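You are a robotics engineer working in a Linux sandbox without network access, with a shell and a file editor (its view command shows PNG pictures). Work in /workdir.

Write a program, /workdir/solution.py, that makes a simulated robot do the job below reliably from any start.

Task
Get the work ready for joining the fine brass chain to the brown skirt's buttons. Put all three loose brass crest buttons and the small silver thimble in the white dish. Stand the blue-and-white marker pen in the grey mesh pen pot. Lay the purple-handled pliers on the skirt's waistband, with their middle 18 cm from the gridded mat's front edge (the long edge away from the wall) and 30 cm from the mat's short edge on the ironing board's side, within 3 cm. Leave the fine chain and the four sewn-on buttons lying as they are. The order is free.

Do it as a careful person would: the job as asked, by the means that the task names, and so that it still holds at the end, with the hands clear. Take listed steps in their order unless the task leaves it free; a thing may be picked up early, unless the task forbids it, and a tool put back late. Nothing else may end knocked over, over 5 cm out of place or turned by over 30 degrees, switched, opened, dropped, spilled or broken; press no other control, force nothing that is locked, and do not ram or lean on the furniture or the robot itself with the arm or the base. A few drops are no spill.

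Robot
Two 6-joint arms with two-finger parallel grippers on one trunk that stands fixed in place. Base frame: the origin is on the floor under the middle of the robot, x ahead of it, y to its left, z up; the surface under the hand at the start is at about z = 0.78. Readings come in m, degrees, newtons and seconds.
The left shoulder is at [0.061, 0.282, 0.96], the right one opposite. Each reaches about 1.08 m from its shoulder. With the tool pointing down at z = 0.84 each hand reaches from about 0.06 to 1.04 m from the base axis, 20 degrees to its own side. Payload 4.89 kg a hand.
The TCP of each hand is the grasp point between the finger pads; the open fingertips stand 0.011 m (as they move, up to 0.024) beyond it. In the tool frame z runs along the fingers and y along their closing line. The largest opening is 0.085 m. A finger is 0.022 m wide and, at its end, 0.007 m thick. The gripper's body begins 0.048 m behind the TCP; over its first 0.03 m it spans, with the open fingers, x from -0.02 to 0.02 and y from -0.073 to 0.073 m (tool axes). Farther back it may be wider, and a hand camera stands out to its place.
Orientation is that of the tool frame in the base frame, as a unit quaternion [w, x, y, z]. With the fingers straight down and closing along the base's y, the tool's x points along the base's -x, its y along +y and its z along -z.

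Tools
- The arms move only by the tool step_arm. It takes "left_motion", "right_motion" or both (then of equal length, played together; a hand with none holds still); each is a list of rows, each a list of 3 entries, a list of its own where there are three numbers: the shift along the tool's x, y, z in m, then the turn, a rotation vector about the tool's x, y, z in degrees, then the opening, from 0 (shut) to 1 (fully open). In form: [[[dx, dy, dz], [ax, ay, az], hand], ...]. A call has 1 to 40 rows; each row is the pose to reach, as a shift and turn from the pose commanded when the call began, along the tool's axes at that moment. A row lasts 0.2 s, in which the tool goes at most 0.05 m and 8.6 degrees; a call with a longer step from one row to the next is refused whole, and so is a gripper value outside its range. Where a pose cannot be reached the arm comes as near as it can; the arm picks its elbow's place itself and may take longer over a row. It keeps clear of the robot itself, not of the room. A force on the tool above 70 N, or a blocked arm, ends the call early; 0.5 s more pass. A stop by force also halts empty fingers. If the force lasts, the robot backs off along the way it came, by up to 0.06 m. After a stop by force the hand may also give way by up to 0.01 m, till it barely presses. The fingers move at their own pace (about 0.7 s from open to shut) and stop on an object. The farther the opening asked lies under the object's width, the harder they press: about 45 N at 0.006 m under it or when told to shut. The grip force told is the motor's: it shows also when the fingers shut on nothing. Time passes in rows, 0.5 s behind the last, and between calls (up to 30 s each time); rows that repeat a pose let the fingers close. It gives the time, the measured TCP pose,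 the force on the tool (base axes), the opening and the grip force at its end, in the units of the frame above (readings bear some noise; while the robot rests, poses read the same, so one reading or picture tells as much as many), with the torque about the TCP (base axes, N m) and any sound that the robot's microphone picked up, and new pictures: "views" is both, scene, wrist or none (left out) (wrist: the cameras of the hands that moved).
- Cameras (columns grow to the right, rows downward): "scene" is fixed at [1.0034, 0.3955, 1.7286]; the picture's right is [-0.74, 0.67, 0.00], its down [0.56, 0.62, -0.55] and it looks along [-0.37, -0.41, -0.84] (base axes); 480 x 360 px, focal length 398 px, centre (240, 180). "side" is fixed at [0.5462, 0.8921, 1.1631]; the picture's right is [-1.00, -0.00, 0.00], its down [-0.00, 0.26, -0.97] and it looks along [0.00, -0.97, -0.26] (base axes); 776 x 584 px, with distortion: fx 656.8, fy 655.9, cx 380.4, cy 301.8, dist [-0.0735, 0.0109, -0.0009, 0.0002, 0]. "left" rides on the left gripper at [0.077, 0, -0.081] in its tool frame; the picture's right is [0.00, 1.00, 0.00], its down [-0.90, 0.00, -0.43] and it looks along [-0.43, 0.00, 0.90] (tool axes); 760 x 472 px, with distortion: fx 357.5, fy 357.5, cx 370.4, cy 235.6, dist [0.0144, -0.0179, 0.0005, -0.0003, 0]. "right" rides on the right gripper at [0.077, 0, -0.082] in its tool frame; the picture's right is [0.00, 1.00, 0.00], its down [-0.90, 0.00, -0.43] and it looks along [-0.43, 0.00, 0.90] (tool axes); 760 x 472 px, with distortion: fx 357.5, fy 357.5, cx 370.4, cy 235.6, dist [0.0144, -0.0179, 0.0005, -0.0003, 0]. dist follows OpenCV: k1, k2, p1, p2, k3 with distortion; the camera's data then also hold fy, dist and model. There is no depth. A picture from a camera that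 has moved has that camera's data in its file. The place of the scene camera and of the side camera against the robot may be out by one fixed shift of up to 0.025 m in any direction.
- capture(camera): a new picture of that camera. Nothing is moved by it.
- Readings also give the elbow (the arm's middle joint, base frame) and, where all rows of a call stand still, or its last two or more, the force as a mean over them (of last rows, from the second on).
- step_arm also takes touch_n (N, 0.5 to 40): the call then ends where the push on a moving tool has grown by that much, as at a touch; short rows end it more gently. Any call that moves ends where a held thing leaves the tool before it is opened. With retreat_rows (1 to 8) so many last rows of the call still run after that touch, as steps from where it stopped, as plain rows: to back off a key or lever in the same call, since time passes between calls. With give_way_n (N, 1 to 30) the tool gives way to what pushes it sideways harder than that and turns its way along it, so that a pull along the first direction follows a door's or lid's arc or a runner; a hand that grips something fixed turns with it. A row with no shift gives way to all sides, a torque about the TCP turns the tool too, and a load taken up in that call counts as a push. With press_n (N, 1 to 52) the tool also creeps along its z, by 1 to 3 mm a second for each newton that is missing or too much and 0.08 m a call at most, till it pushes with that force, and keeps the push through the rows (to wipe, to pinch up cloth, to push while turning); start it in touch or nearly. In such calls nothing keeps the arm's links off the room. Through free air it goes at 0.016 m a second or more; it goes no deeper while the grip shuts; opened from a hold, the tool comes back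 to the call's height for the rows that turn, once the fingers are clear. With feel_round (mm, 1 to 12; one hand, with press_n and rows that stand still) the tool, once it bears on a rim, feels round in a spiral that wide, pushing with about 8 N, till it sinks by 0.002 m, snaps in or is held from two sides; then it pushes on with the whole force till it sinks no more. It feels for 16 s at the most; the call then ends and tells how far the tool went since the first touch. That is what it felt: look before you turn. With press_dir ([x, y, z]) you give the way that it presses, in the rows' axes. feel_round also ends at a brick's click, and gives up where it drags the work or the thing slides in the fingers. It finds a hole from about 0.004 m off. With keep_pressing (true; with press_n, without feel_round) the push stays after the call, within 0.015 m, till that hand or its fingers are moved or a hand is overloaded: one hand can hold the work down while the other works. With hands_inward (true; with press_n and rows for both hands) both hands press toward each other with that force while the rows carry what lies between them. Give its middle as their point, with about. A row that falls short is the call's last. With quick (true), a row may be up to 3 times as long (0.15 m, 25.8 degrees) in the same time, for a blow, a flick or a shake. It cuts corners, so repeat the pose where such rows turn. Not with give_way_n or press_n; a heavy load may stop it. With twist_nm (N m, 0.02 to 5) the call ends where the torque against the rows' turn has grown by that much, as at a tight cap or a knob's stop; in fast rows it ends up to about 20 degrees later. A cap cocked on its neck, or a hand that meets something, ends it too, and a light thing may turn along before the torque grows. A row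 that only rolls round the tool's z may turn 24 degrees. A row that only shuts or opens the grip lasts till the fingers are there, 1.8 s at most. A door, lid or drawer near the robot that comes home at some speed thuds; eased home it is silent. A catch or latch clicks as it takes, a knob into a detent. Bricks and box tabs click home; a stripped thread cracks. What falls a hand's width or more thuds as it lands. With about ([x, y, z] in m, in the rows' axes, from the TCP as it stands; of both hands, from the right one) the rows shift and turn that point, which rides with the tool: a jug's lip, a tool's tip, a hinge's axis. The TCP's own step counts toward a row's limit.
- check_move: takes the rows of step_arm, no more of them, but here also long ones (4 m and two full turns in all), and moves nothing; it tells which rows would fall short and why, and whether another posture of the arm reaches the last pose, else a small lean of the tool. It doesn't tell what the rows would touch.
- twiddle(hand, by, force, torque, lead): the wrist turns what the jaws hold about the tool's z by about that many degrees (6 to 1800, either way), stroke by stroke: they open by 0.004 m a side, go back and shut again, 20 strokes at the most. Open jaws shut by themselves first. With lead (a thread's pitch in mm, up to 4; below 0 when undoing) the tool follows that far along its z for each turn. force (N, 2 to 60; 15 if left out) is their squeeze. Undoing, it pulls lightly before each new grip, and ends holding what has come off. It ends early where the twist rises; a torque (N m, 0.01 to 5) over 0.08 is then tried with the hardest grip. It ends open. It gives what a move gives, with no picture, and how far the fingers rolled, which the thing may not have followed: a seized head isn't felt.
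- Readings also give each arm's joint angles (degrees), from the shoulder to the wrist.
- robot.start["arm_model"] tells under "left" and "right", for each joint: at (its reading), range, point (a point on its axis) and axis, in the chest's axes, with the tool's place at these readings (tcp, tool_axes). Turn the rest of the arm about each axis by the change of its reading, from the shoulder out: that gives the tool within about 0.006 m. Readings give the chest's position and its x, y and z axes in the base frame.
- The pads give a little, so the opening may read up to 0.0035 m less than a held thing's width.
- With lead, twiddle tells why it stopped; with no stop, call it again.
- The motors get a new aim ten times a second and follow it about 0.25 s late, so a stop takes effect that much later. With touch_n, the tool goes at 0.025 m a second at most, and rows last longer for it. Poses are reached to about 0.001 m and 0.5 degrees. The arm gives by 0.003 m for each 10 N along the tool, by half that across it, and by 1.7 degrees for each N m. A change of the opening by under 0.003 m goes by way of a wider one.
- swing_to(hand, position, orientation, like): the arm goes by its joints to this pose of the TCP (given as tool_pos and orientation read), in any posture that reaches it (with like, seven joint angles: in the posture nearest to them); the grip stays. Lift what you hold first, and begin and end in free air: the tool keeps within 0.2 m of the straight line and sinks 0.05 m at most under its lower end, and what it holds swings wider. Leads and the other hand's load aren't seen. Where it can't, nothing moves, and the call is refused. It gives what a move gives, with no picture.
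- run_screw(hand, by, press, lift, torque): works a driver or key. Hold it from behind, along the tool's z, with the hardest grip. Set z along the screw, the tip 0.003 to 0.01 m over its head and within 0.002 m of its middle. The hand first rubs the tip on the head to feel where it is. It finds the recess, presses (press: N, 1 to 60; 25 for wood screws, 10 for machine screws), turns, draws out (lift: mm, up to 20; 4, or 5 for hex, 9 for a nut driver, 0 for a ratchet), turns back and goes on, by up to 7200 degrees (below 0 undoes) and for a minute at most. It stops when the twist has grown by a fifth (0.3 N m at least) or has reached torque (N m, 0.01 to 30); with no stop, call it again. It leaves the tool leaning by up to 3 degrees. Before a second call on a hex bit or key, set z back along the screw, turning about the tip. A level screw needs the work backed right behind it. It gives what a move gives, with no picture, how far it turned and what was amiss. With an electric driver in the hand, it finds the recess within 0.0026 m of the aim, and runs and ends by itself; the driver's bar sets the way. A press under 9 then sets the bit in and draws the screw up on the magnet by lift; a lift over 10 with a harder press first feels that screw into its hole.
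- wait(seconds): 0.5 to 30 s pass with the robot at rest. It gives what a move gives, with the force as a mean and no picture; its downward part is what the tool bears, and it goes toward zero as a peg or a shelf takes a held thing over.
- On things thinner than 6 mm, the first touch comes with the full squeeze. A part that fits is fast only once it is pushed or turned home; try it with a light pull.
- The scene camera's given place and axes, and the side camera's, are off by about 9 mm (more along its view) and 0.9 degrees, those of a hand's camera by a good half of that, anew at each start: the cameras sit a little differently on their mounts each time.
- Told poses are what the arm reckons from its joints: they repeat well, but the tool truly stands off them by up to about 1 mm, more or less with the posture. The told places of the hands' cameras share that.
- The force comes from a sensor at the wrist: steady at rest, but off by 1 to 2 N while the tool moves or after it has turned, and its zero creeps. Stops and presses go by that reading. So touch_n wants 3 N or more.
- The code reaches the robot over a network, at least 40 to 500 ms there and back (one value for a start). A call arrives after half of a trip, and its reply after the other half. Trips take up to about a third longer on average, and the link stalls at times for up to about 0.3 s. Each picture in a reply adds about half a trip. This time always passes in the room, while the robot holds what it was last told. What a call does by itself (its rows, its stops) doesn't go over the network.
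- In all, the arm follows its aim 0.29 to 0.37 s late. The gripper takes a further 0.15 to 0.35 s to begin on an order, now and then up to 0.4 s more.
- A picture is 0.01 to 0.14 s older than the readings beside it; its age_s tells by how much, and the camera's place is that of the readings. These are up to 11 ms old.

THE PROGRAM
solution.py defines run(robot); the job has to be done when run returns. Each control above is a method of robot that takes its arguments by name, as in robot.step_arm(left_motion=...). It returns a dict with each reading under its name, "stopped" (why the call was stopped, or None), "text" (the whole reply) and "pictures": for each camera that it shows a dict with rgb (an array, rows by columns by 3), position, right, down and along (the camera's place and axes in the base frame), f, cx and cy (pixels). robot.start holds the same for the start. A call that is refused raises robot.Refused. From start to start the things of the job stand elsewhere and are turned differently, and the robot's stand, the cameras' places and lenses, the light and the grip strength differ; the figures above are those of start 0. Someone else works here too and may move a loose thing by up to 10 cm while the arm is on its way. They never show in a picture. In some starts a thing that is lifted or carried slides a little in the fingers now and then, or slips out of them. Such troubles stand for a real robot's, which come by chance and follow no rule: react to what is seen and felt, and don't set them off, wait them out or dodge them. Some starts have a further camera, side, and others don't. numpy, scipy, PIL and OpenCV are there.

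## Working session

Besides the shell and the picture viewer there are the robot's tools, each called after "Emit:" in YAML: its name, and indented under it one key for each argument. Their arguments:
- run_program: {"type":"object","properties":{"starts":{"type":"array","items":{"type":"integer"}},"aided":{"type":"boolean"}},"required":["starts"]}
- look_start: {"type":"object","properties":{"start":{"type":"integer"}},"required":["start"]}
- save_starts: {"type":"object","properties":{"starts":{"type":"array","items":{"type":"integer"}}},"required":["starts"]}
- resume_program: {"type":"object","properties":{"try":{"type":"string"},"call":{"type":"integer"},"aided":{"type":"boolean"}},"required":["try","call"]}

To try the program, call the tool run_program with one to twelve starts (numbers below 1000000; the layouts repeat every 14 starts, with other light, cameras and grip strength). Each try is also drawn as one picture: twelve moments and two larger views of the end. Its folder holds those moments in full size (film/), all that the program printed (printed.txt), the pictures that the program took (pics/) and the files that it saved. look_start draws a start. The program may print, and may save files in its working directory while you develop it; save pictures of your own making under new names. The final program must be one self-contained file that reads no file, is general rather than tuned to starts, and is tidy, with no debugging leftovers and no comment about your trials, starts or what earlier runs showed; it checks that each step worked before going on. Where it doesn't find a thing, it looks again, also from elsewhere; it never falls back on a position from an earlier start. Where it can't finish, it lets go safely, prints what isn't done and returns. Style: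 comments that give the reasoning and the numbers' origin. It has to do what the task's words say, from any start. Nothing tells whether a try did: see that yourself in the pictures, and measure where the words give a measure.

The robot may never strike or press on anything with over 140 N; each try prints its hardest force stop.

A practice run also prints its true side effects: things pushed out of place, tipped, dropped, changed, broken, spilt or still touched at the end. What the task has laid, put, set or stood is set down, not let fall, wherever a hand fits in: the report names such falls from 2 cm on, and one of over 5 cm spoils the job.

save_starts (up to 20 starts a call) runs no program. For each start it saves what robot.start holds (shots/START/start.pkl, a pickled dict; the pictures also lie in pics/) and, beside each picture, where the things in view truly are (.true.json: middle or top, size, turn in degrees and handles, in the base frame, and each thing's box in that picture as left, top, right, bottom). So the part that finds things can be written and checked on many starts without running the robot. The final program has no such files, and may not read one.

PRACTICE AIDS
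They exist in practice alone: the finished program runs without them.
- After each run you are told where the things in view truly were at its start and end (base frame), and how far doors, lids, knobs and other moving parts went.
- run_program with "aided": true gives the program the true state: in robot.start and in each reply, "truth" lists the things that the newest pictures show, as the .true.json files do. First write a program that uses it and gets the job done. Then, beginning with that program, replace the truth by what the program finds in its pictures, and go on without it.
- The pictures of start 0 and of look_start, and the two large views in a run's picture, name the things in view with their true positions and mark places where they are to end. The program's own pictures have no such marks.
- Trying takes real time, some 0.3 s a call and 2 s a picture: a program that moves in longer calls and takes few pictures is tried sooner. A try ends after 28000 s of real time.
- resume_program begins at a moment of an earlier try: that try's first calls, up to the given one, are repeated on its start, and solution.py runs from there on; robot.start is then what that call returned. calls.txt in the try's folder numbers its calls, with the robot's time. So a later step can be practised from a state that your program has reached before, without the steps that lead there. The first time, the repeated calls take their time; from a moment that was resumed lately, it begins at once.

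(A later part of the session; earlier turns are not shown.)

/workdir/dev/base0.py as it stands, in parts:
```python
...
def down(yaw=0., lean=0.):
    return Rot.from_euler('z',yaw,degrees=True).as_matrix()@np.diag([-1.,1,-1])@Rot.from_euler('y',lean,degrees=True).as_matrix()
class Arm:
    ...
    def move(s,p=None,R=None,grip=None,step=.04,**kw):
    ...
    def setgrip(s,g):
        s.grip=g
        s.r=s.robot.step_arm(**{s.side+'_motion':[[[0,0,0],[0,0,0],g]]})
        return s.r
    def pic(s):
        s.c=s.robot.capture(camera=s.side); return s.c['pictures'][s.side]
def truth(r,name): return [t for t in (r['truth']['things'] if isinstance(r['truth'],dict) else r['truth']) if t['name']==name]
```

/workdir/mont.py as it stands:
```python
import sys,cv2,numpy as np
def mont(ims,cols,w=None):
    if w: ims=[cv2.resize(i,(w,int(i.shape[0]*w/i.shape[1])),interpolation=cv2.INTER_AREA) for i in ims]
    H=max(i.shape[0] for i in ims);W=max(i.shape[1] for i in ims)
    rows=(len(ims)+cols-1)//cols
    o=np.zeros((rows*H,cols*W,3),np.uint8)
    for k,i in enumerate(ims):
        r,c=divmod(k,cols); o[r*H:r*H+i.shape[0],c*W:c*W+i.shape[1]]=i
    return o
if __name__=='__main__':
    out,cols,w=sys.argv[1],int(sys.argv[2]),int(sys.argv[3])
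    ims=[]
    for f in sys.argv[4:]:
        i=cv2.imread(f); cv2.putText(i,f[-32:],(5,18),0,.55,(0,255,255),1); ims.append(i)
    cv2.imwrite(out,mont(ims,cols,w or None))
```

View /workdir/v/a.png

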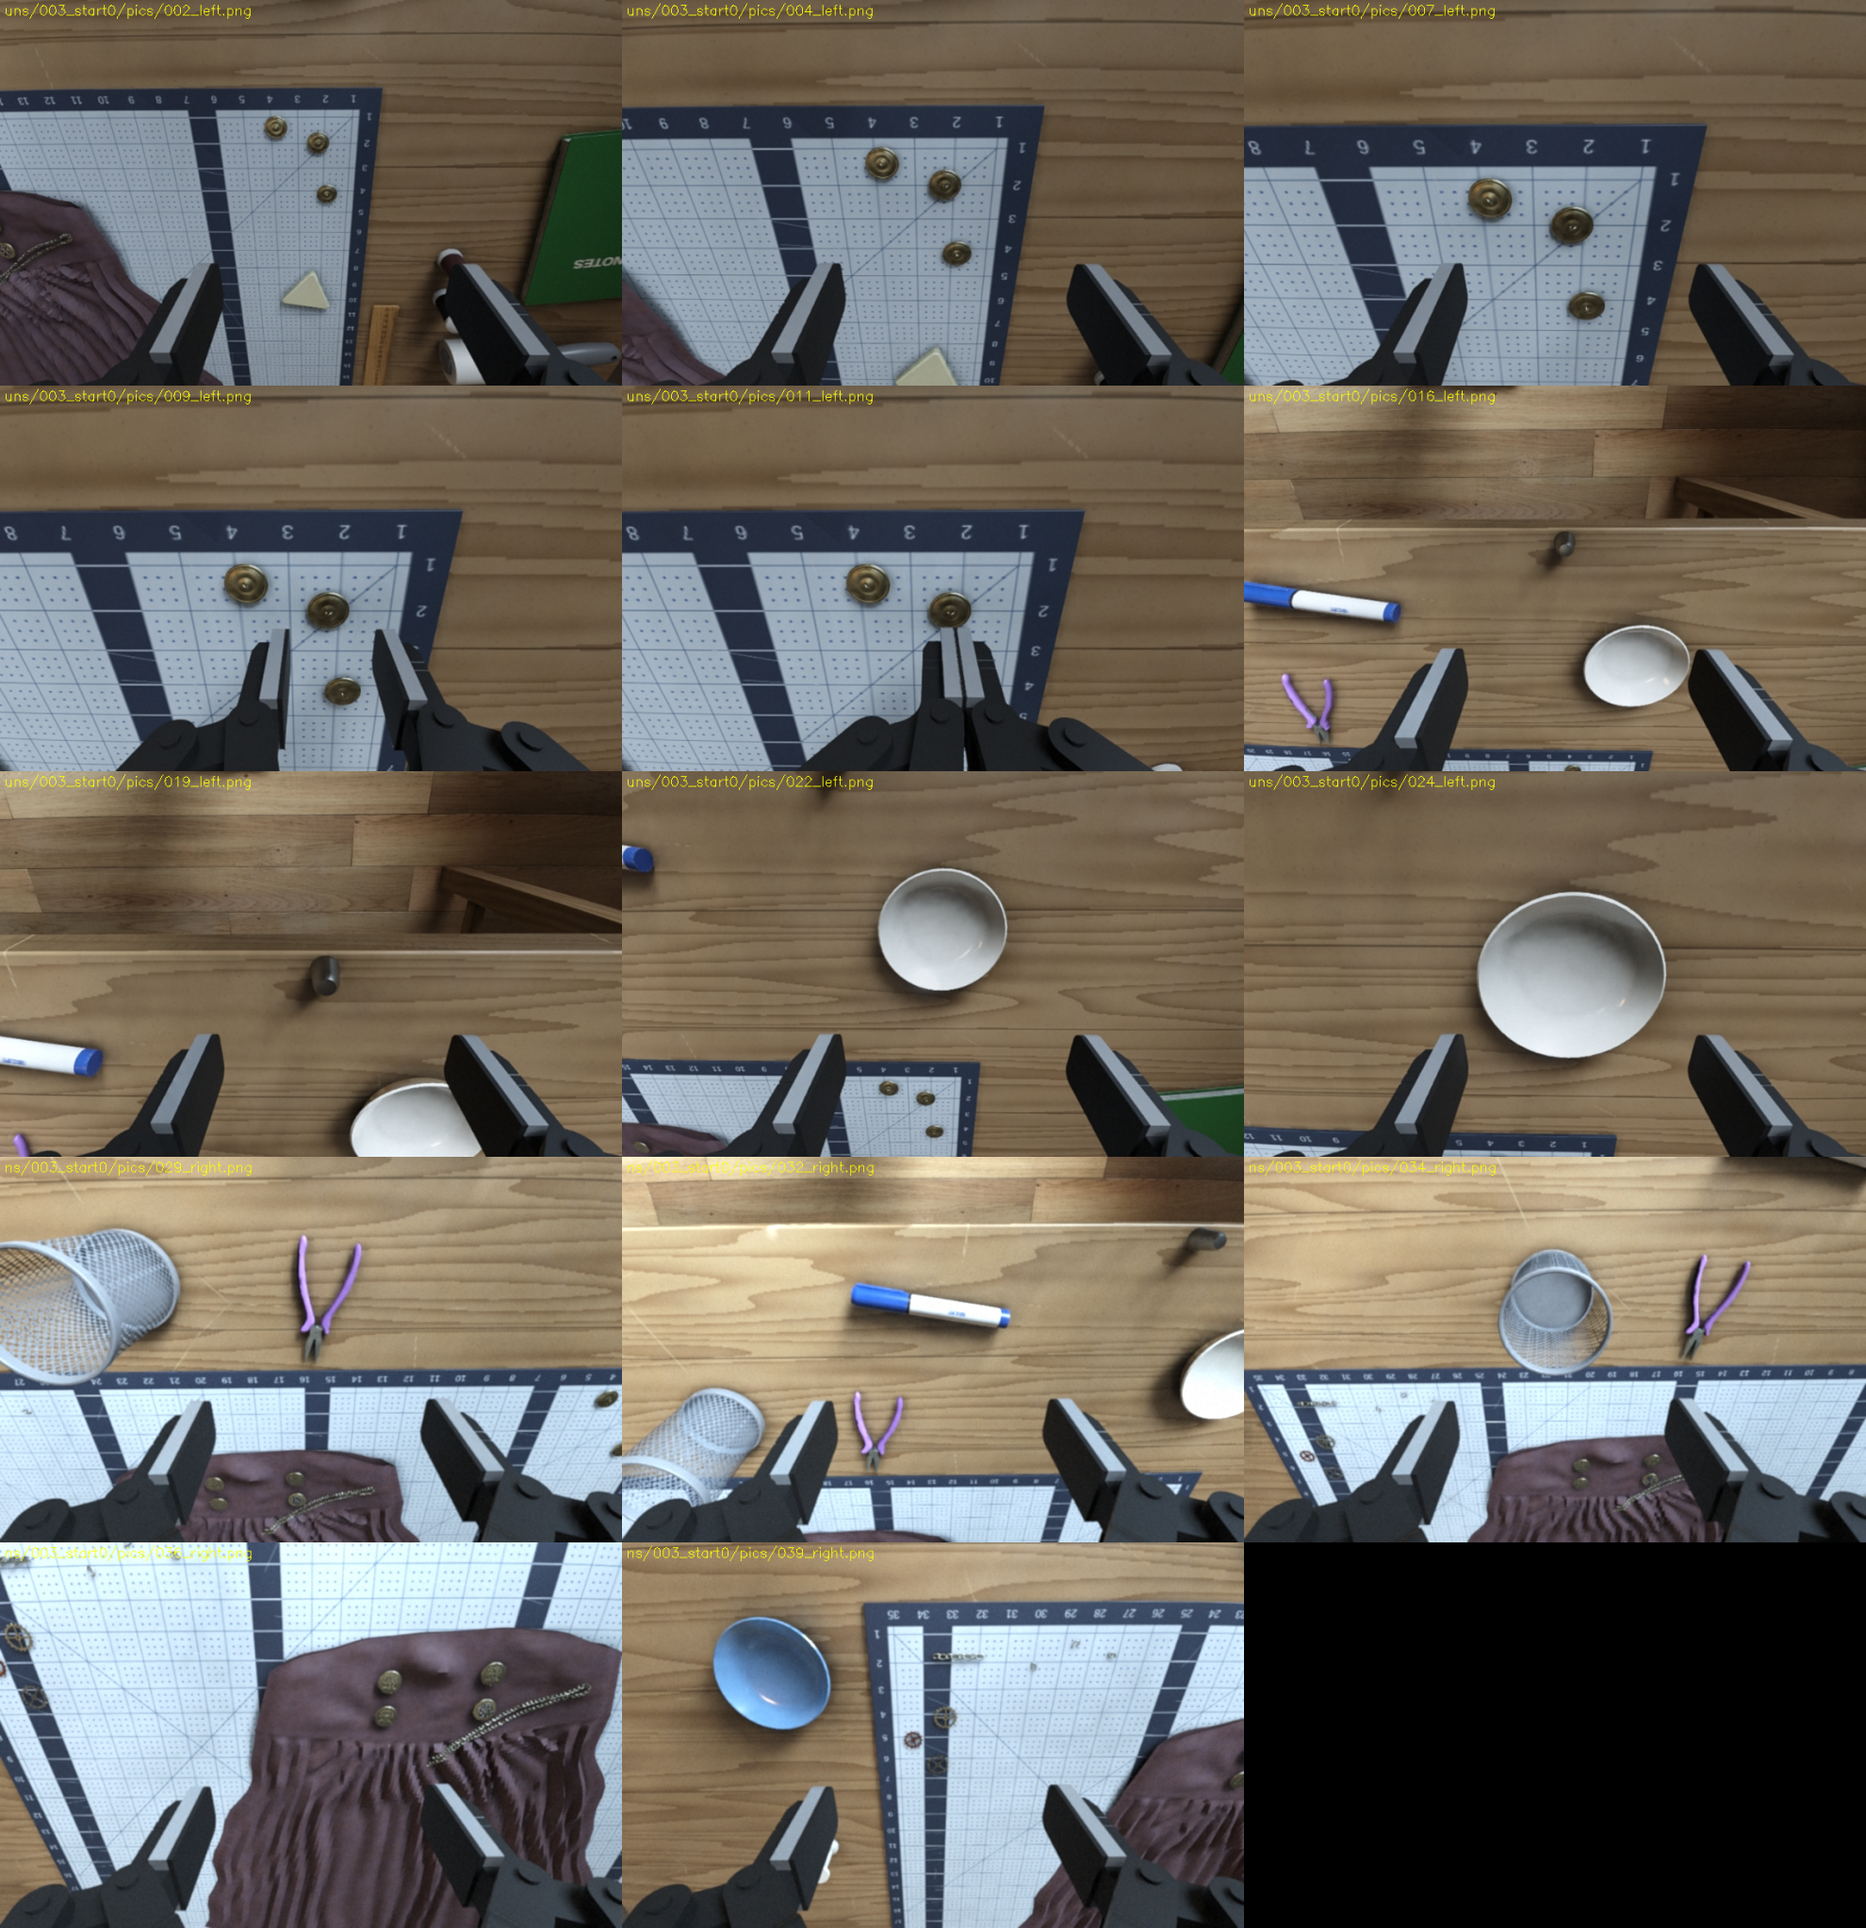

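```bash
cd /workdir; cat > dev/vis0.py <<'E'
import numpy as np, cv2, json
def load(f):
    c=json.load(open(f.replace('.png','.json')))
    for k in ('position','right','down','along','dist'):
        if k in c: c[k]=np.array(c[k],float)
    c['rgb']=cv2.imread(f)[...,::-1].copy(); return c
def proj(c,P):
    d=np.asarray(P)-c['position']; z=d@c['along']; x=d@c['right']/z; y=d@c['down']/z
    k1,k2,p1,p2,k3=c.get('dist',np.zeros(5)); r=x*x+y*y; g=1+r*(k1+r*(k2+r*k3))
    return np.stack([c['cx']+c['f']*(x*g+2*p1*x*y+p2*(r+2*x*x)), c['cy']+c.get('fy',c['f'])*(y*g+p1*(r+2*y*y)+2*p2*x*y)],-1)
def ortho(c,x0,x1,y0,y1,z,res,grid=None):
    X,Y=np.meshgrid(np.arange(x0,x1,res),np.arange(y0,y1,res),indexing='ij')
    uv=proj(c,np.stack([X,Y,X*0+z],-1)).astype(np.float32)
    o=cv2.remap(c['rgb'],uv[...,0],uv[...,1],cv2.INTER_CUBIC)
    if grid:
        for x in np.arange(np.ceil(x0/grid)*grid,x1,grid):
            r=int((x-x0)/res); o[r,::4]=(255,255,0); cv2.putText(o,'%.2f'%x,(0,r),0,.4,(255,255,0))
        for y in np.arange(np.ceil(y0/grid)*grid,y1,grid):
            r=int((y-y0)/res); o[::4,r]=(255,255,0); cv2.putText(o,'%.2f'%y,(r,10),0,.4,(255,255,0))
    return o
E
cat > /tmp/a.py <<'E'
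import sys; sys.path[:0]=['dev','.']
from vis0 import *; from mont import mont
p='runs/003_start0/pics/'
a=ortho(load(p+'036_right.png'),.80,1.02,-.40,-.12,.787,.0004,.02)
b=ortho(load(p+'029_right.png'),.59,.74,-.16,-.02,.784,.00027,.01)
c=ortho(load(p+'032_right.png'),.47,.56,-.11,.06,.789,.00027,.01)
cv2.imwrite('v/a.png',mont([a,b,c],3)[...,::-1])
E
python3 /tmp/a.py
cat dev/base0.py > solution.py; cat >> solution.py <<'E'
def run(robot):
    L,Rr=Arm(robot,'left'),Arm(robot,'right')
    Rr.move([.45,-.45,1.15])
    for yaw in (0,90):
        L.move([.55,.42,.95],down(yaw))
        for g in (1,.45,.2):
            L.setgrip(g); robot.capture(camera='side'); print(L.p,L.w)
            if yaw==0: break
E
```

```text
Traceback (most recent call last):
  File "/tmp/a.py", line 4, in <module>
    a=ortho(load(p+'036_right.png'),.80,1.02,-.40,-.12,.787,.0004,.02)
  File "/workdir/dev/vis0.py", line 19, in ortho
    r=int((y-y0)/res); o[::4,r]=(255,255,0); cv2.putText(o,'%.2f'%y,(r,10),0,.4,(255,255,0))
                       ~^^^^^^^
IndexError: index 700 is out of bounds for axis 1 with size 700
```

View /workdir/v/a.png

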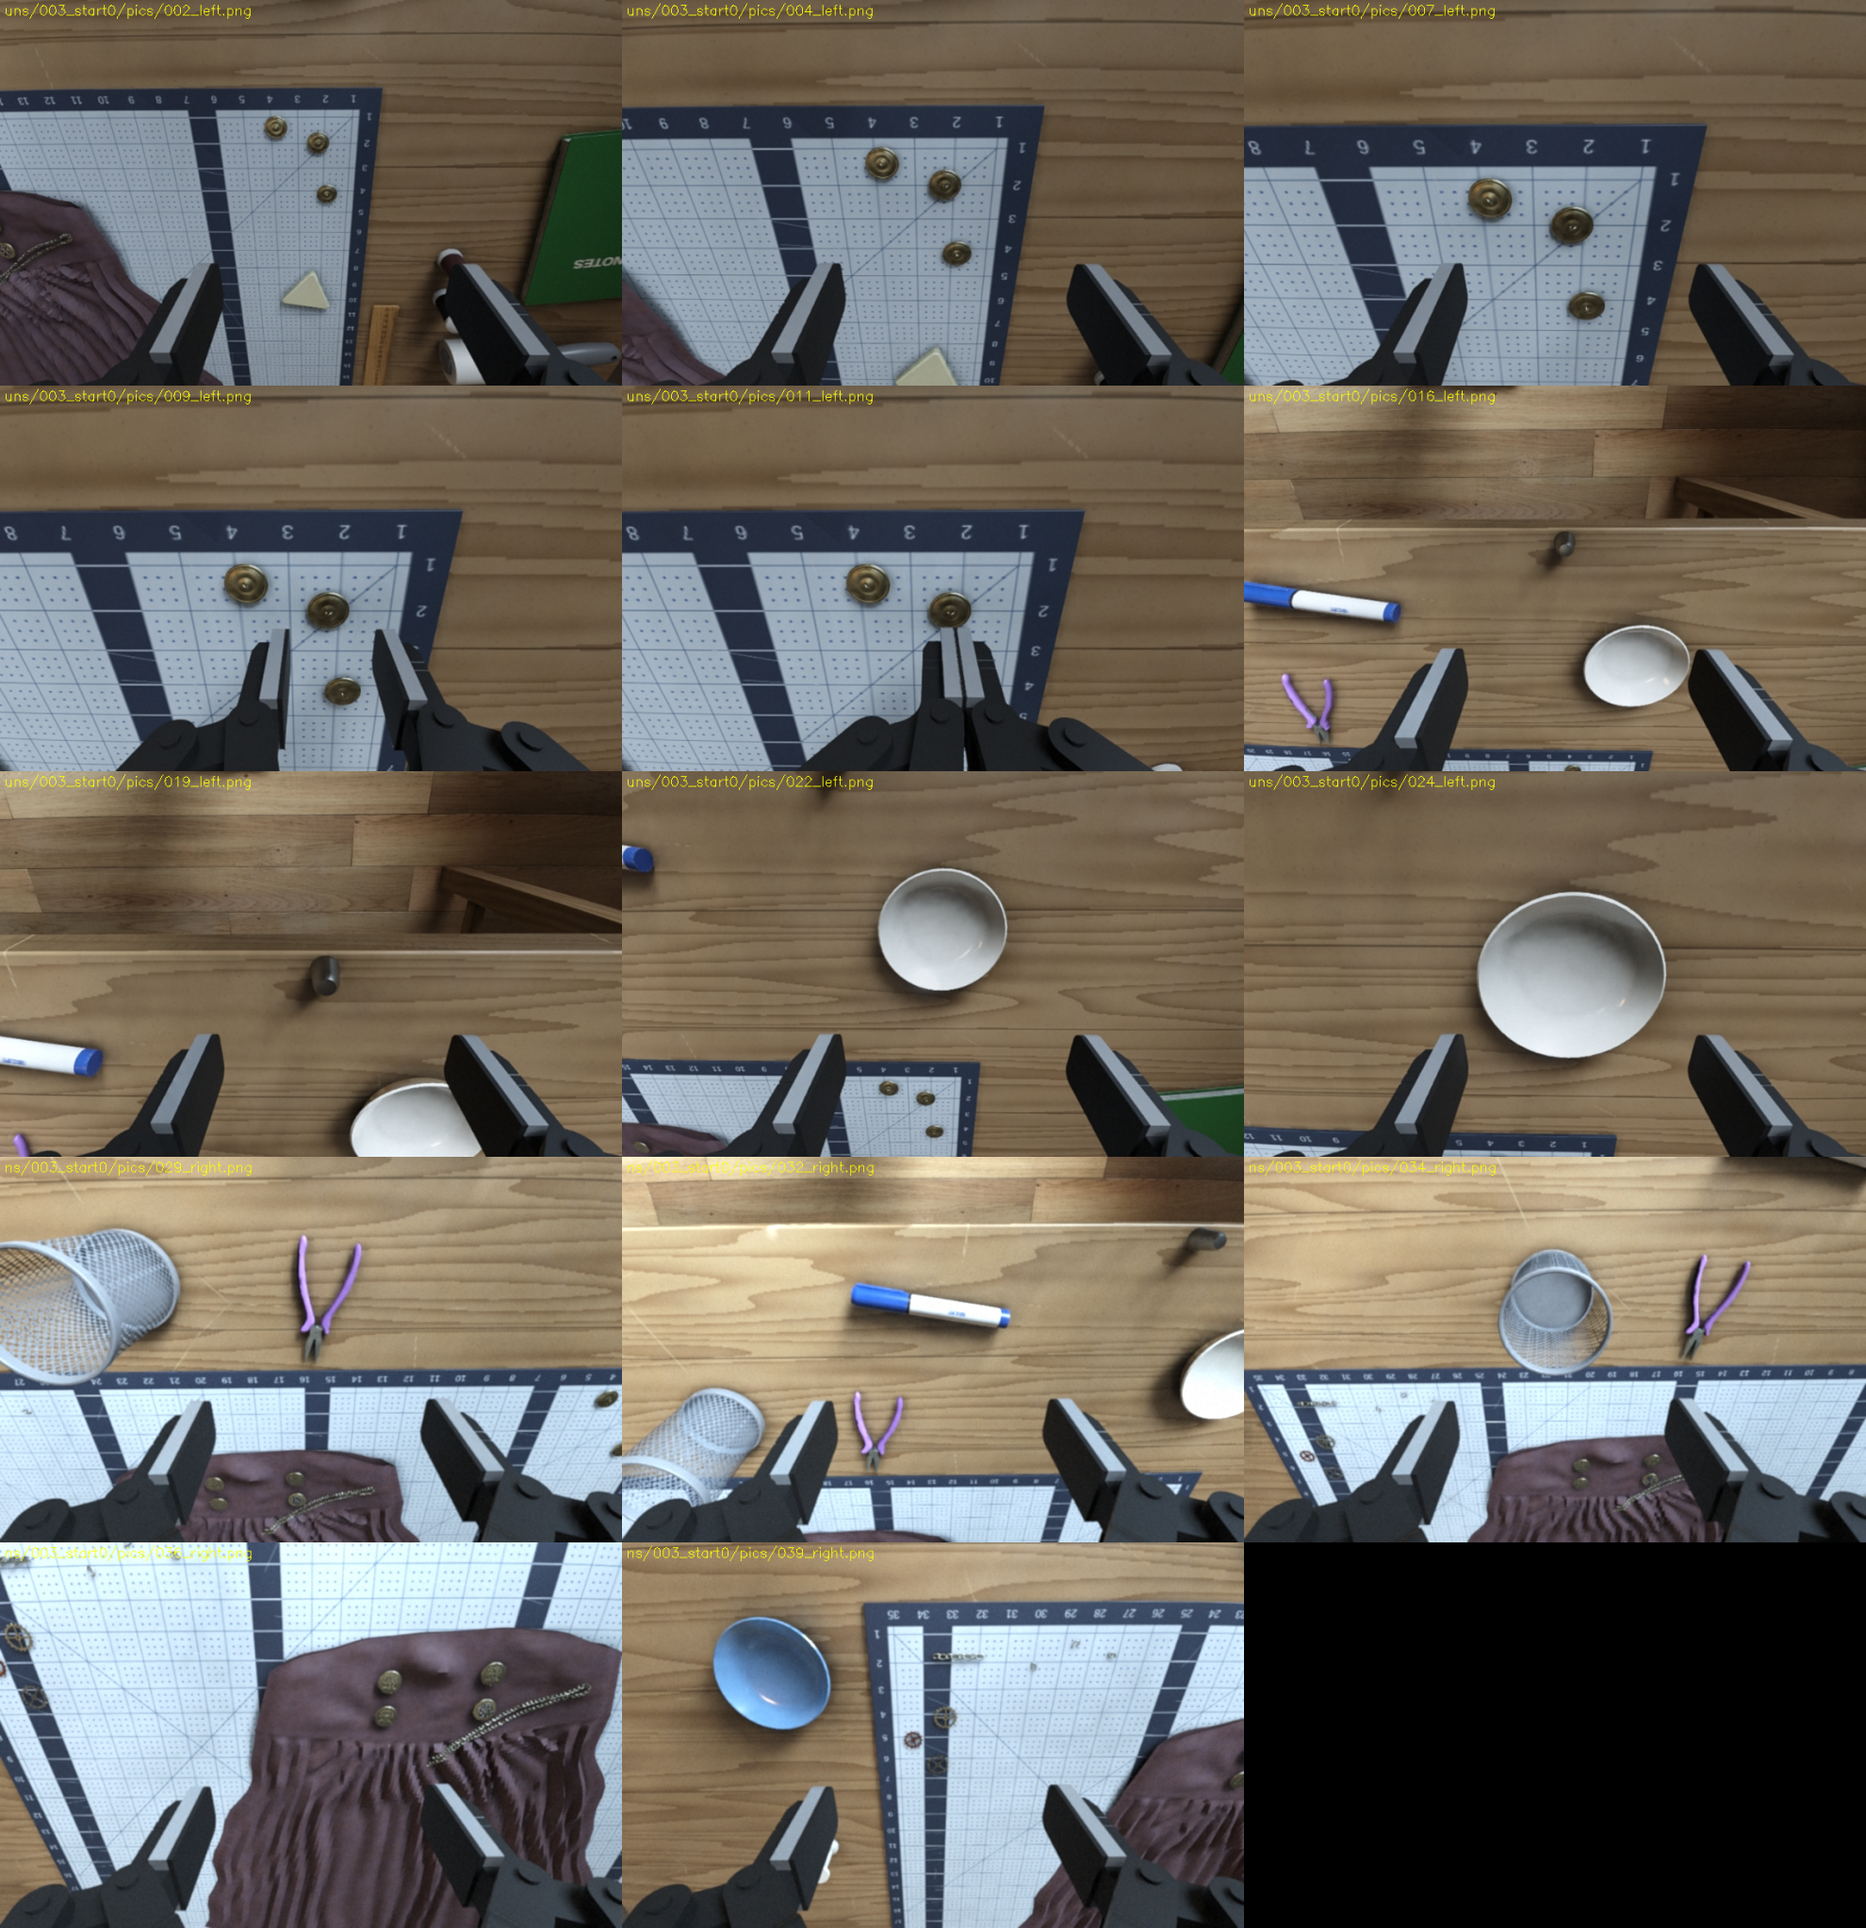

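Emit:
run_program:
  starts: [0]

```text
start 0: the program ran to its end; ended at 15 s after 11 calls; force stops 0; side effects: none; picture: runs/004_start0/film.png
truly, at the start (base frame, m): spare crest button middle [0.78, 0.25, 0.785], turned -70.0 degrees; white dish middle [0.584, 0.264, 0.79], turned -29.0 degrees; spare crest button middle [0.765, 0.21, 0.785], turned 40.0 degrees; spare crest button middle [0.835, 0.26, 0.785], turned -150.0 degrees; thimble middle [0.462, 0.194, 0.791], turned 130.0 degrees; fabric marker middle [0.515, -0.025, 0.789], turned -100.0 degrees; pen pot middle [0.643, -0.245, 0.829], turned -22.0 degrees; chain-nose pliers middle [0.665, -0.095, 0.784], turned 0.0 degrees; gathered skirt middle [0.992, -0.155, 0.786], its own corners [[0.848, -0.002, 0.789], [0.864, -0.311, 0.788], [1.247, -0.427, 0.783], [1.24, 0.106, 0.783]], 100% lying open; fine brass chain middle [0.918, -0.088, 0.788]; chain-nose pliers grip middle [0.663, -0.074, 0.783], turned to 17.0 degrees (shut 17.0, open 0.0)
truly, at the end (base frame, m): spare crest button middle [0.78, 0.25, 0.785], turned -70.0 degrees; white dish middle [0.584, 0.264, 0.79], turned -29.0 degrees; spare crest button middle [0.765, 0.21, 0.785], turned 40.0 degrees; spare crest button middle [0.835, 0.26, 0.785], turned -150.0 degrees; thimble middle [0.462, 0.194, 0.791], turned 130.0 degrees; fabric marker middle [0.515, -0.025, 0.789], turned -100.0 degrees; pen pot middle [0.643, -0.245, 0.829], turned -22.0 degrees; chain-nose pliers middle [0.665, -0.095, 0.784], turned 0.0 degrees; gathered skirt middle [0.992, -0.155, 0.786], its own corners [[0.848, -0.002, 0.789], [0.864, -0.311, 0.788], [1.247, -0.427, 0.783], [1.24, 0.106, 0.783]], 100% lying open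; fine brass chain middle [0.918, -0.088, 0.788]; notebook middle [0.87, 0.57, 0.786], turned -84.0 degrees; thread spool middle [0.92, 0.405, 0.801], turned -90.0 degrees
truly, parts that move: chain-nose pliers grip turns from 17 (shut) to 0 (open) degrees: 17 at the start, 17 to 17 on the way, 17 at the end
[0.5504 0.4203 0.9498] 0.0853
[0.5499 0.4197 0.9497] 0.0853
[0.5499 0.4197 0.9497] 0.0384
[0.5499 0.4197 0.9497] 0.0173
```

```bash
cd /workdir; sed -i 's/,x1,grid)/,x1-res,grid)/; s/,y1,grid)/,y1-res,grid)/' dev/vis0.py; sed -i 's#v/a.png#v/c.png#' /tmp/a.py; python3 /tmp/a.py
cat > /tmp/b.py <<'E'
import sys,glob; sys.path[:0]=['dev','.']
from vis0 import *; from mont import mont
ims=[]
for f in sorted(glob.glob('runs/004_start0/pics/*side.png'))[1:]:
    c=load(f); res=.0006
    Z,X=np.meshgrid(np.arange(.26,-.04,-res),np.arange(.13,-.13,-res),indexing='ij')
    uv=proj(c,np.stack([X+.55,X*0+.42,Z+.95],-1)).astype(np.float32)
    o=cv2.remap(c['rgb'],uv[...,0],uv[...,1],cv2.INTER_CUBIC)
    o=(255*(o/255.)**.6).astype(np.uint8)
    for z in np.arange(-.02,.25,.02): r=int((.26-z)/res); o[r,::5]=(255,0,0); cv2.putText(o,'%d'%round(z*1000),(0,r),0,.4,(255,255,0))
    for x in np.arange(-.12,.121,.02): r=int((.13-x)/res); o[::5,r]=(255,0,0); cv2.putText(o,'%d'%round(x*1000),(r-10,495),0,.35,(255,255,0))
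    ims.append(o)
cv2.imwrite('v/d.png',mont(ims,4)[...,::-1])
E
python3 /tmp/b.py
```

```text
(no output)
```

View /workdir/v/c.png

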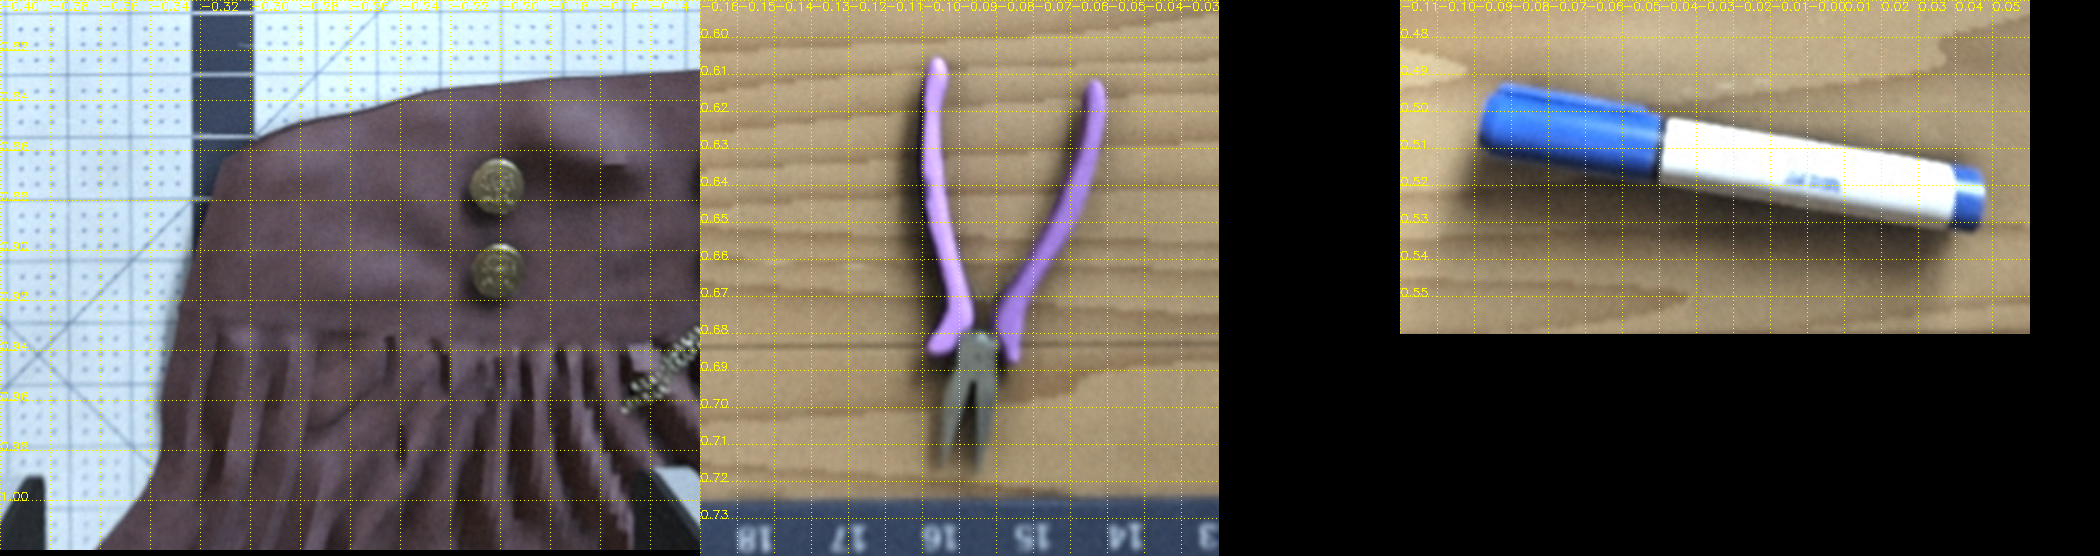

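View /workdir/v/d.png

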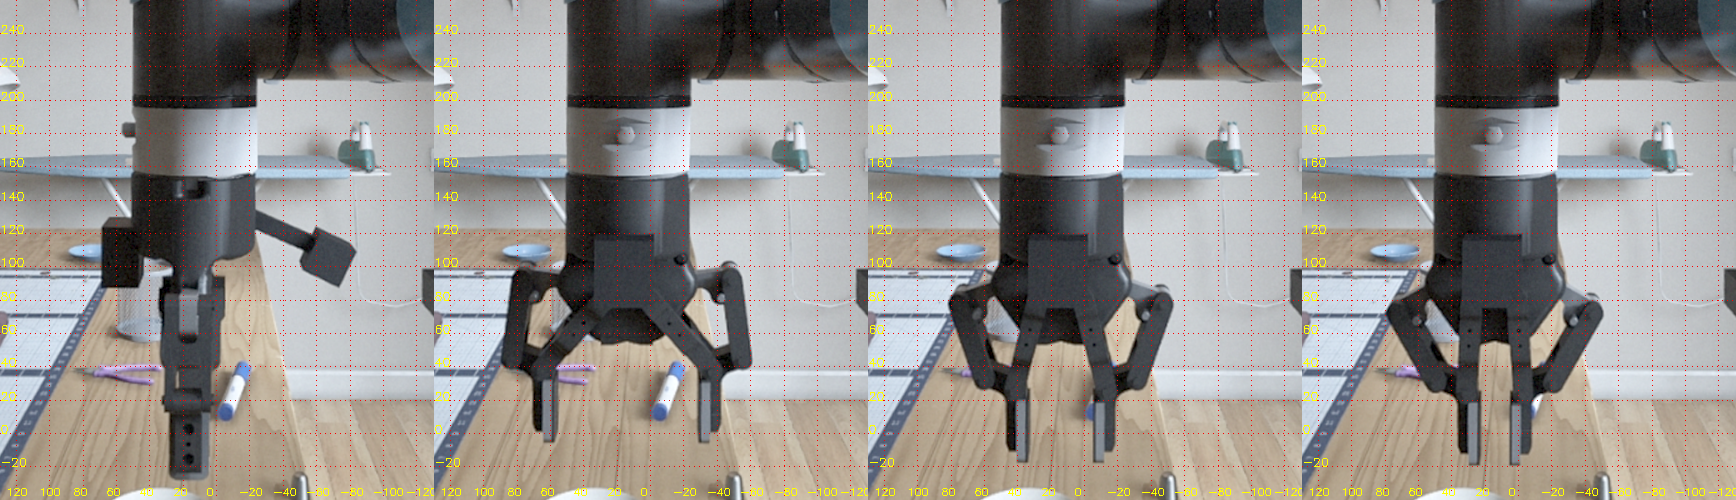

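```bash
cd /workdir; cat dev/base0.py > solution.py; cat >> solution.py <<'E'
def ext(w): return np.interp(w,[0,.012,.025,.038,.051,.068,.085],[.0238,.0242,.0238,.0226,.0205,.0166,.0108])
def show(A,name):
    A.pic(); print(name,[(t['centre'],t['yaw'],t['tilt']) for t in truth(A.c,name)],'tcp',A.p,'w',A.w,'F',A.r[A.side+'_finger_force'],[t['now'] for t in truth(A.c,'chain-nose pliers grip')])
def run(robot):
    L,Rr=Arm(robot,'left'),Arm(robot,'right')
    S=robot.start
    dish=np.array(truth(S,'white dish')[0]['centre'])
    items=[(t,'spare crest button') for t in truth(S,'spare crest button')]+[(truth(S,'thimble')[0],'thimble')]
    for k,(t,n) in enumerate(items):
        b=np.array(t['centre']); yaw=(-60,-60,-60,0)[k]
        L.move([b[0],b[1],.87],down(yaw),grip=.47)
        if k<3:
            L.move([b[0],b[1],.813]); r=L.move([b[0],b[1],.795],step=.002,touch_n=4); z=L.p[2]; print('touch',z)
            L.move([b[0],b[1],z+.002])
        else: L.move([b[0],b[1],.78+.008+.024])
        L.setgrip(0); print('w',L.w); z0=L.p[2]
        L.move([b[0],b[1],.86],step=.02); show(L,n)
        a=np.radians(90*k); q=dish[:2]+.017*np.array([np.cos(a),np.sin(a)])
        L.move([q[0],q[1],.86],down(0))
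        L.move([q[0],q[1],z0+.015]); r=L.move([q[0],q[1],z0-.005],step=.002,touch_n=3); print('dish touch',L.p[2]-z0,r['stopped'],r['left_contact_force'])
        L.setgrip((L.w+.008)/.085); L.move([q[0],q[1],.87],step=.02); show(L,n)
    show(L,'white dish')
    L.move([.45,.45,1.1])
    # pliers
    b=np.array(truth(S,'chain-nose pliers grip')[0]['pivot'])+[-.009,.0015,0]
    Rr.move([b[0],b[1],.9],down(-8),grip=.55); Rr.move([b[0],b[1],.813]); Rr.move([b[0],b[1],.795],step=.002,touch_n=4); z=Rr.p[2]; print('touch',z)
    Rr.move([b[0],b[1],z+.003]); Rr.setgrip(0); z0=Rr.p[2]; show(Rr,'chain-nose pliers')
    Rr.move([b[0],b[1],.86],step=.02); show(Rr,'chain-nose pliers')
    Rr.move([.8,-.15,.86]); Rr.move([.9,-.312,.86],down(-90)); show(Rr,'chain-nose pliers')
    Rr.move([.9,-.312,z0+.02]); r=Rr.move([.9,-.312,z0-.002],step=.002,touch_n=3); print('skirt touch',Rr.p[2]-z0,r['stopped']); show(Rr,'chain-nose pliers')
    Rr.setgrip(.45); Rr.move([.9,-.312,.9],step=.02); show(Rr,'chain-nose pliers')
    Rr.move([.9,-.312,1.],down(0)); show(Rr,'chain-nose pliers')
    # marker
    t=truth(S,'fabric marker')[0]; c=np.array(t['centre']); u=np.array([np.cos(np.radians(t['yaw'])),np.sin(np.radians(t['yaw'])),0])
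    g=c+u*.045; R=down(t['yaw'],30)
    print(R[:,2]@u)
    tcp=g-R[:,2]*.017; tcp[2]=.78+.0015+.024*np.cos(np.radians(30))+.0055
    Rr.move(tcp+[0,0,.2],R,grip=.5); Rr.move(tcp+[0,0,.03]); show(Rr,'fabric marker'); r=Rr.move(tcp,step=.005,touch_n=4); print(r['stopped'])
    Rr.setgrip(0); show(Rr,'fabric marker')
    foot=Rr.R.T@(c-u*.0675-Rr.p); ax=Rr.R.T@u; print(foot,ax)
    Rr.move(tcp+[0,0,.15],step=.02); show(Rr,'fabric marker')
    pot=np.array(truth(S,'pen pot')[0]['centre'])
    R=down(180,30-78); print('axis',R@ax)
    R=down(0,30-78); print('axis',R@ax)
    f=np.array([pot[0]-.005,pot[1],.90])
    Rr.move([.55,-.1,1.04],R); Rr.move(f-R@foot); show(Rr,'fabric marker'); robot.capture(camera='side')
    f[2]=.80; Rr.move(f-R@foot,step=.02); f[2]=.77; r=Rr.move(f-R@foot,step=.003,touch_n=3); print(r['stopped'],Rr.p+Rr.R@foot); show(Rr,'fabric marker'); robot.capture(camera='side')
    Rr.setgrip(.6); show(Rr,'fabric marker'); Rr.move(Rr.p-R[:,2]*.08,step=.02); show(Rr,'fabric marker');robot.capture(camera='side')
    Rr.move([pot[0],pot[1],1.05],down(0)); show(Rr,'fabric marker')
E
```

```text
(no output)
```

Emit:
run_program:
  starts: [0]
  aided: true

```text
start 0: the program ran to its end; ended at 135 s after 94 calls; force stops 0; side effects: none; picture: runs/005_start0/film.png
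truly, at the start (base frame, m): spare crest button middle [0.78, 0.25, 0.785], turned -70.0 degrees; white dish middle [0.584, 0.264, 0.79], turned -29.0 degrees; spare crest button middle [0.765, 0.21, 0.785], turned 40.0 degrees; spare crest button middle [0.835, 0.26, 0.785], turned -150.0 degrees; thimble middle [0.462, 0.194, 0.791], turned 130.0 degrees; fabric marker middle [0.515, -0.025, 0.789], turned -100.0 degrees; pen pot middle [0.643, -0.245, 0.829], turned -22.0 degrees; chain-nose pliers middle [0.665, -0.095, 0.784], turned 0.0 degrees; gathered skirt middle [0.992, -0.155, 0.786], its own corners [[0.848, -0.002, 0.789], [0.864, -0.311, 0.788], [1.247, -0.427, 0.783], [1.24, 0.106, 0.783]], 100% lying open; fine brass chain middle [0.918, -0.088, 0.788]; chain-nose pliers grip middle [0.663, -0.074, 0.783], turned to 17.0 degrees (shut 17.0, open 0.0)
truly, at the end (base frame, m): spare crest button middle [0.601, 0.258, 0.787], turned -9.0 degrees; white dish middle [0.583, 0.26, 0.79], turned -30.0 degrees; spare crest button middle [0.641, 0.267, 0.78], turned -149.0 degrees; spare crest button middle [0.566, 0.264, 0.787], turned -90.0 degrees; thimble middle [0.584, 0.246, 0.796], turned 131.0 degrees; fabric marker middle [0.66, -0.244, 0.85], turned 4.0 degrees; pen pot middle [0.643, -0.245, 0.829], turned -22.0 degrees; chain-nose pliers middle [0.891, -0.298, 0.788], turned -80.0 degrees; gathered skirt middle [0.992, -0.155, 0.786], its own corners [[0.848, -0.002, 0.789], [0.864, -0.312, 0.785], [1.247, -0.427, 0.783], [1.24, 0.106, 0.783]], 100% lying open; fine brass chain middle [0.918, -0.088, 0.788]; sewn crest button middle [0.877, -0.205, 0.787], turned -93.0 degrees; sewn crest button middle [0.87, -0.111, 0.786], turned -89.0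 degrees; sewn crest button middle [0.911, -0.204, 0.787], turned -97.0 degrees; chain-nose pliers grip middle [0.912, -0.292, 0.787], turned to 17.1 degrees (shut 17.0, open 0.0); sewn crest button middle [0.905, -0.109, 0.786], turned -58.0 degrees; large cog charm middle [0.835, -0.535, 0.783], turned -90.0 degrees
truly, parts that move: chain-nose pliers grip turns from 17 (shut) to 0 (open) degrees: 17 at the start, -0 to 17.1 on the way, 17.1 at the end; ring side turns from 0 (shut) to -30 (open) degrees: -0 at the start, -0 to -0 on the way, -0 at the end; ring side turns from 0 (shut) to -30 (open) degrees: -0 at the start, -0 to -0 on the way, -0 at the end; ring side turns from 0 (shut) to -30 (open) degrees: -0 at the start, -0 to -0 on the way, -0 at the end
, 0)] tcp [0.4621 0.1946 0.8608] w 0.016 F 44.5 [17.0]
dish touch 0.0045999999999999375 stopped in row 8 (left hand): the force on the tool changed by as much as was asked; the commanded pose now lies on the row's line, as far along as the tool got [0.1, -0.2, 0.6]
thimble [([0.584, 0.246, 0.796], 131.0, 6)] tcp [0.5838 0.2472 0.8704] w 0.0235 F 0.1 [17.0]
white dish [([0.583, 0.26, 0.79], -30.0, 0)] tcp [0.5838 0.2472 0.8704] w 0.0235 F 0.1 [17.0]
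touch 0.8013
chain-nose pliers [([0.666, -0.093, 0.784], -3.0, 0)] tcp [ 0.6794 -0.0889  0.8046] w 0.0252 F 44.5 [-0.0]
chain-nose pliers [([0.666, -0.092, 0.839], -3.0, 0)] tcp [ 0.6795 -0.0883  0.8597] w 0.0252 F 44.9 [-0.0]
chain-nose pliers [([0.895, -0.299, 0.839], -85.0, 0)] tcp [ 0.9004 -0.3116  0.8608] w 0.0252 F 44.6 [-0.0]
skirt touch 0.0035000000000000586 stopped in row 11 (right hand): the force on the tool changed by as much as was asked; the commanded pose now lies on the row's line, as far along as the tool got
chain-nose pliers [([0.894, -0.299, 0.787], -85.0, 0)] tcp [ 0.8999 -0.3115  0.8081] w 0.0252 F 44.8 [-0.0]
chain-nose pliers [([0.891, -0.298, 0.788], -80.0, 0)] tcp [ 0.8995 -0.3123  0.8999] w 0.0384 F 0.1 [17.1]
chain-nose pliers [([0.891, -0.298, 0.788], -80.0, 0)] tcp [ 0.8998 -0.3127  1.0004] w 0.0384 F 0.1 [17.1]
-0.49999999999999994
fabric marker [([0.515, -0.025, 0.789], -100.0, 0)] tcp [ 0.5051 -0.0783  0.8383] w 0.0425 F 0.0 []
None
fabric marker [([0.515, -0.025, 0.789], -100.0, 0)] tcp [ 0.5054 -0.0777  0.8071] w 0.0204 F 44.8 []
[0.09578985 0.00051603 0.07621556] [-0.86597926 -0.0011677  -0.50007856]
fabric marker [([0.515, -0.024, 0.94], -100.0, 1)] tcp [ 0.5057 -0.0773  0.9584] w 0.0201 F 44.6 []
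axis [-0.20782243  0.0011677   0.97816587]
axis [ 0.20782243 -0.0011677   0.97816587]
fabric marker [([0.652, -0.246, 0.965], -1.0, 78)] tcp [ 0.6455 -0.2461  1.0221] w 0.0201 F 45.1 [17.1]
stopped in row 8 (right hand): the force on the tool changed by as much as was asked; the commanded pose now lies on the row's line, as far along as the tool got [ 0.63803369 -0.24488397  0.78592908]
fabric marker [([0.652, -0.246, 0.852], 0.0, 78)] tcp [ 0.6457 -0.2454  0.9081] w 0.0201 F 44.7 [17.1]
fabric marker [([0.66, -0.244, 0.85], 4.0, 71)] tcp [ 0.6456 -0.2454  0.9081] w 0.0507 F 0.1 [17.1]
fabric marker [([0.66, -0.244, 0.85], 4.0, 71)] tcp [ 0.5864 -0.2457  0.9608] w 0.0507 F 0.1 [17.1]
fabric marker [([0.66, -0.244, 0.85], 4.0, 71)] tcp [ 0.6426 -0.2445  1.0511] w 0.0507 F 0.0 [17.1]
```

```bash
cd /workdir; head -17 runs/005_start0/printed.txt | cut -c1-220; python3 mont.py v/a.png 4 480 $(ls runs/005_start0/pics/*.png | grep -v 000_)
```

```text
touch 0.8046
w 0.0204
spare crest button [([0.779, 0.25, 0.838], -70.0, 179), ([0.765, 0.21, 0.785], 40.0, 180), ([0.835, 0.26, 0.785], -150.0, 180)] tcp [0.7795 0.2505 0.8597] w 0.0204 F 45.3 [17.0]
dish touch 0.0019000000000000128 stopped in row 9 (left hand): the force on the tool changed by as much as was asked; the commanded pose now lies on the row's line, as far along as the tool got [0.3, -0.1, 0.6]
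spare crest button [([0.601, 0.264, 0.787], -11.0, 180), ([0.765, 0.21, 0.785], 40.0, 180), ([0.835, 0.26, 0.785], -150.0, 180)] tcp [0.6007 0.2642 0.8694] w 0.0289 F 0.1 [17.0]
touch 0.8049
w 0.0129
spare crest button [([0.601, 0.264, 0.787], -11.0, 180), ([0.769, 0.211, 0.834], 43.0, 167), ([0.835, 0.26, 0.785], -150.0, 180)] tcp [0.7654 0.2095 0.8574] w 0.0129 F 44.9 [17.0]
dish touch -0.0017000000000000348 stopped in row 11 (left hand): the force on the tool changed by as much as was asked; the commanded pose now lies on the row's line, as far along as the tool got [-0.2, -0.1, 0.7]
spare crest button [([0.6, 0.258, 0.787], -9.0, 180), ([0.641, 0.267, 0.78], -149.0, 0), ([0.835, 0.26, 0.785], -150.0, 180)] tcp [0.5843 0.2812 0.8695] w 0.0082 F 0.0 [17.0]
touch 0.8048
w 0.0037
spare crest button [([0.6, 0.258, 0.787], -9.0, 180), ([0.641, 0.267, 0.78], -149.0, 0), ([0.834, 0.261, 0.834], -150.0, 180)] tcp [0.8343 0.26   0.8574] w 0.0037 F 41.1 []
dish touch 0.0017000000000000348 stopped in row 10 (left hand): the force on the tool changed by as much as was asked; the commanded pose now lies on the row's line, as far along as the tool got [0.0, -0.2, 0.1]
spare crest button [([0.6, 0.258, 0.787], -9.0, 180), ([0.641, 0.267, 0.78], -149.0, 0), ([0.566, 0.264, 0.787], -90.0, 180)] tcp [0.5676 0.2645 0.87  ] w 0.0119 F 0.2 [17.0]
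w 0.016
thimble [([0.463, 0.194, 0.84], 130.0, 0)] tcp [0.4621 0.1946 0.8608] w 0.016 F 44.5 [17.0]
```

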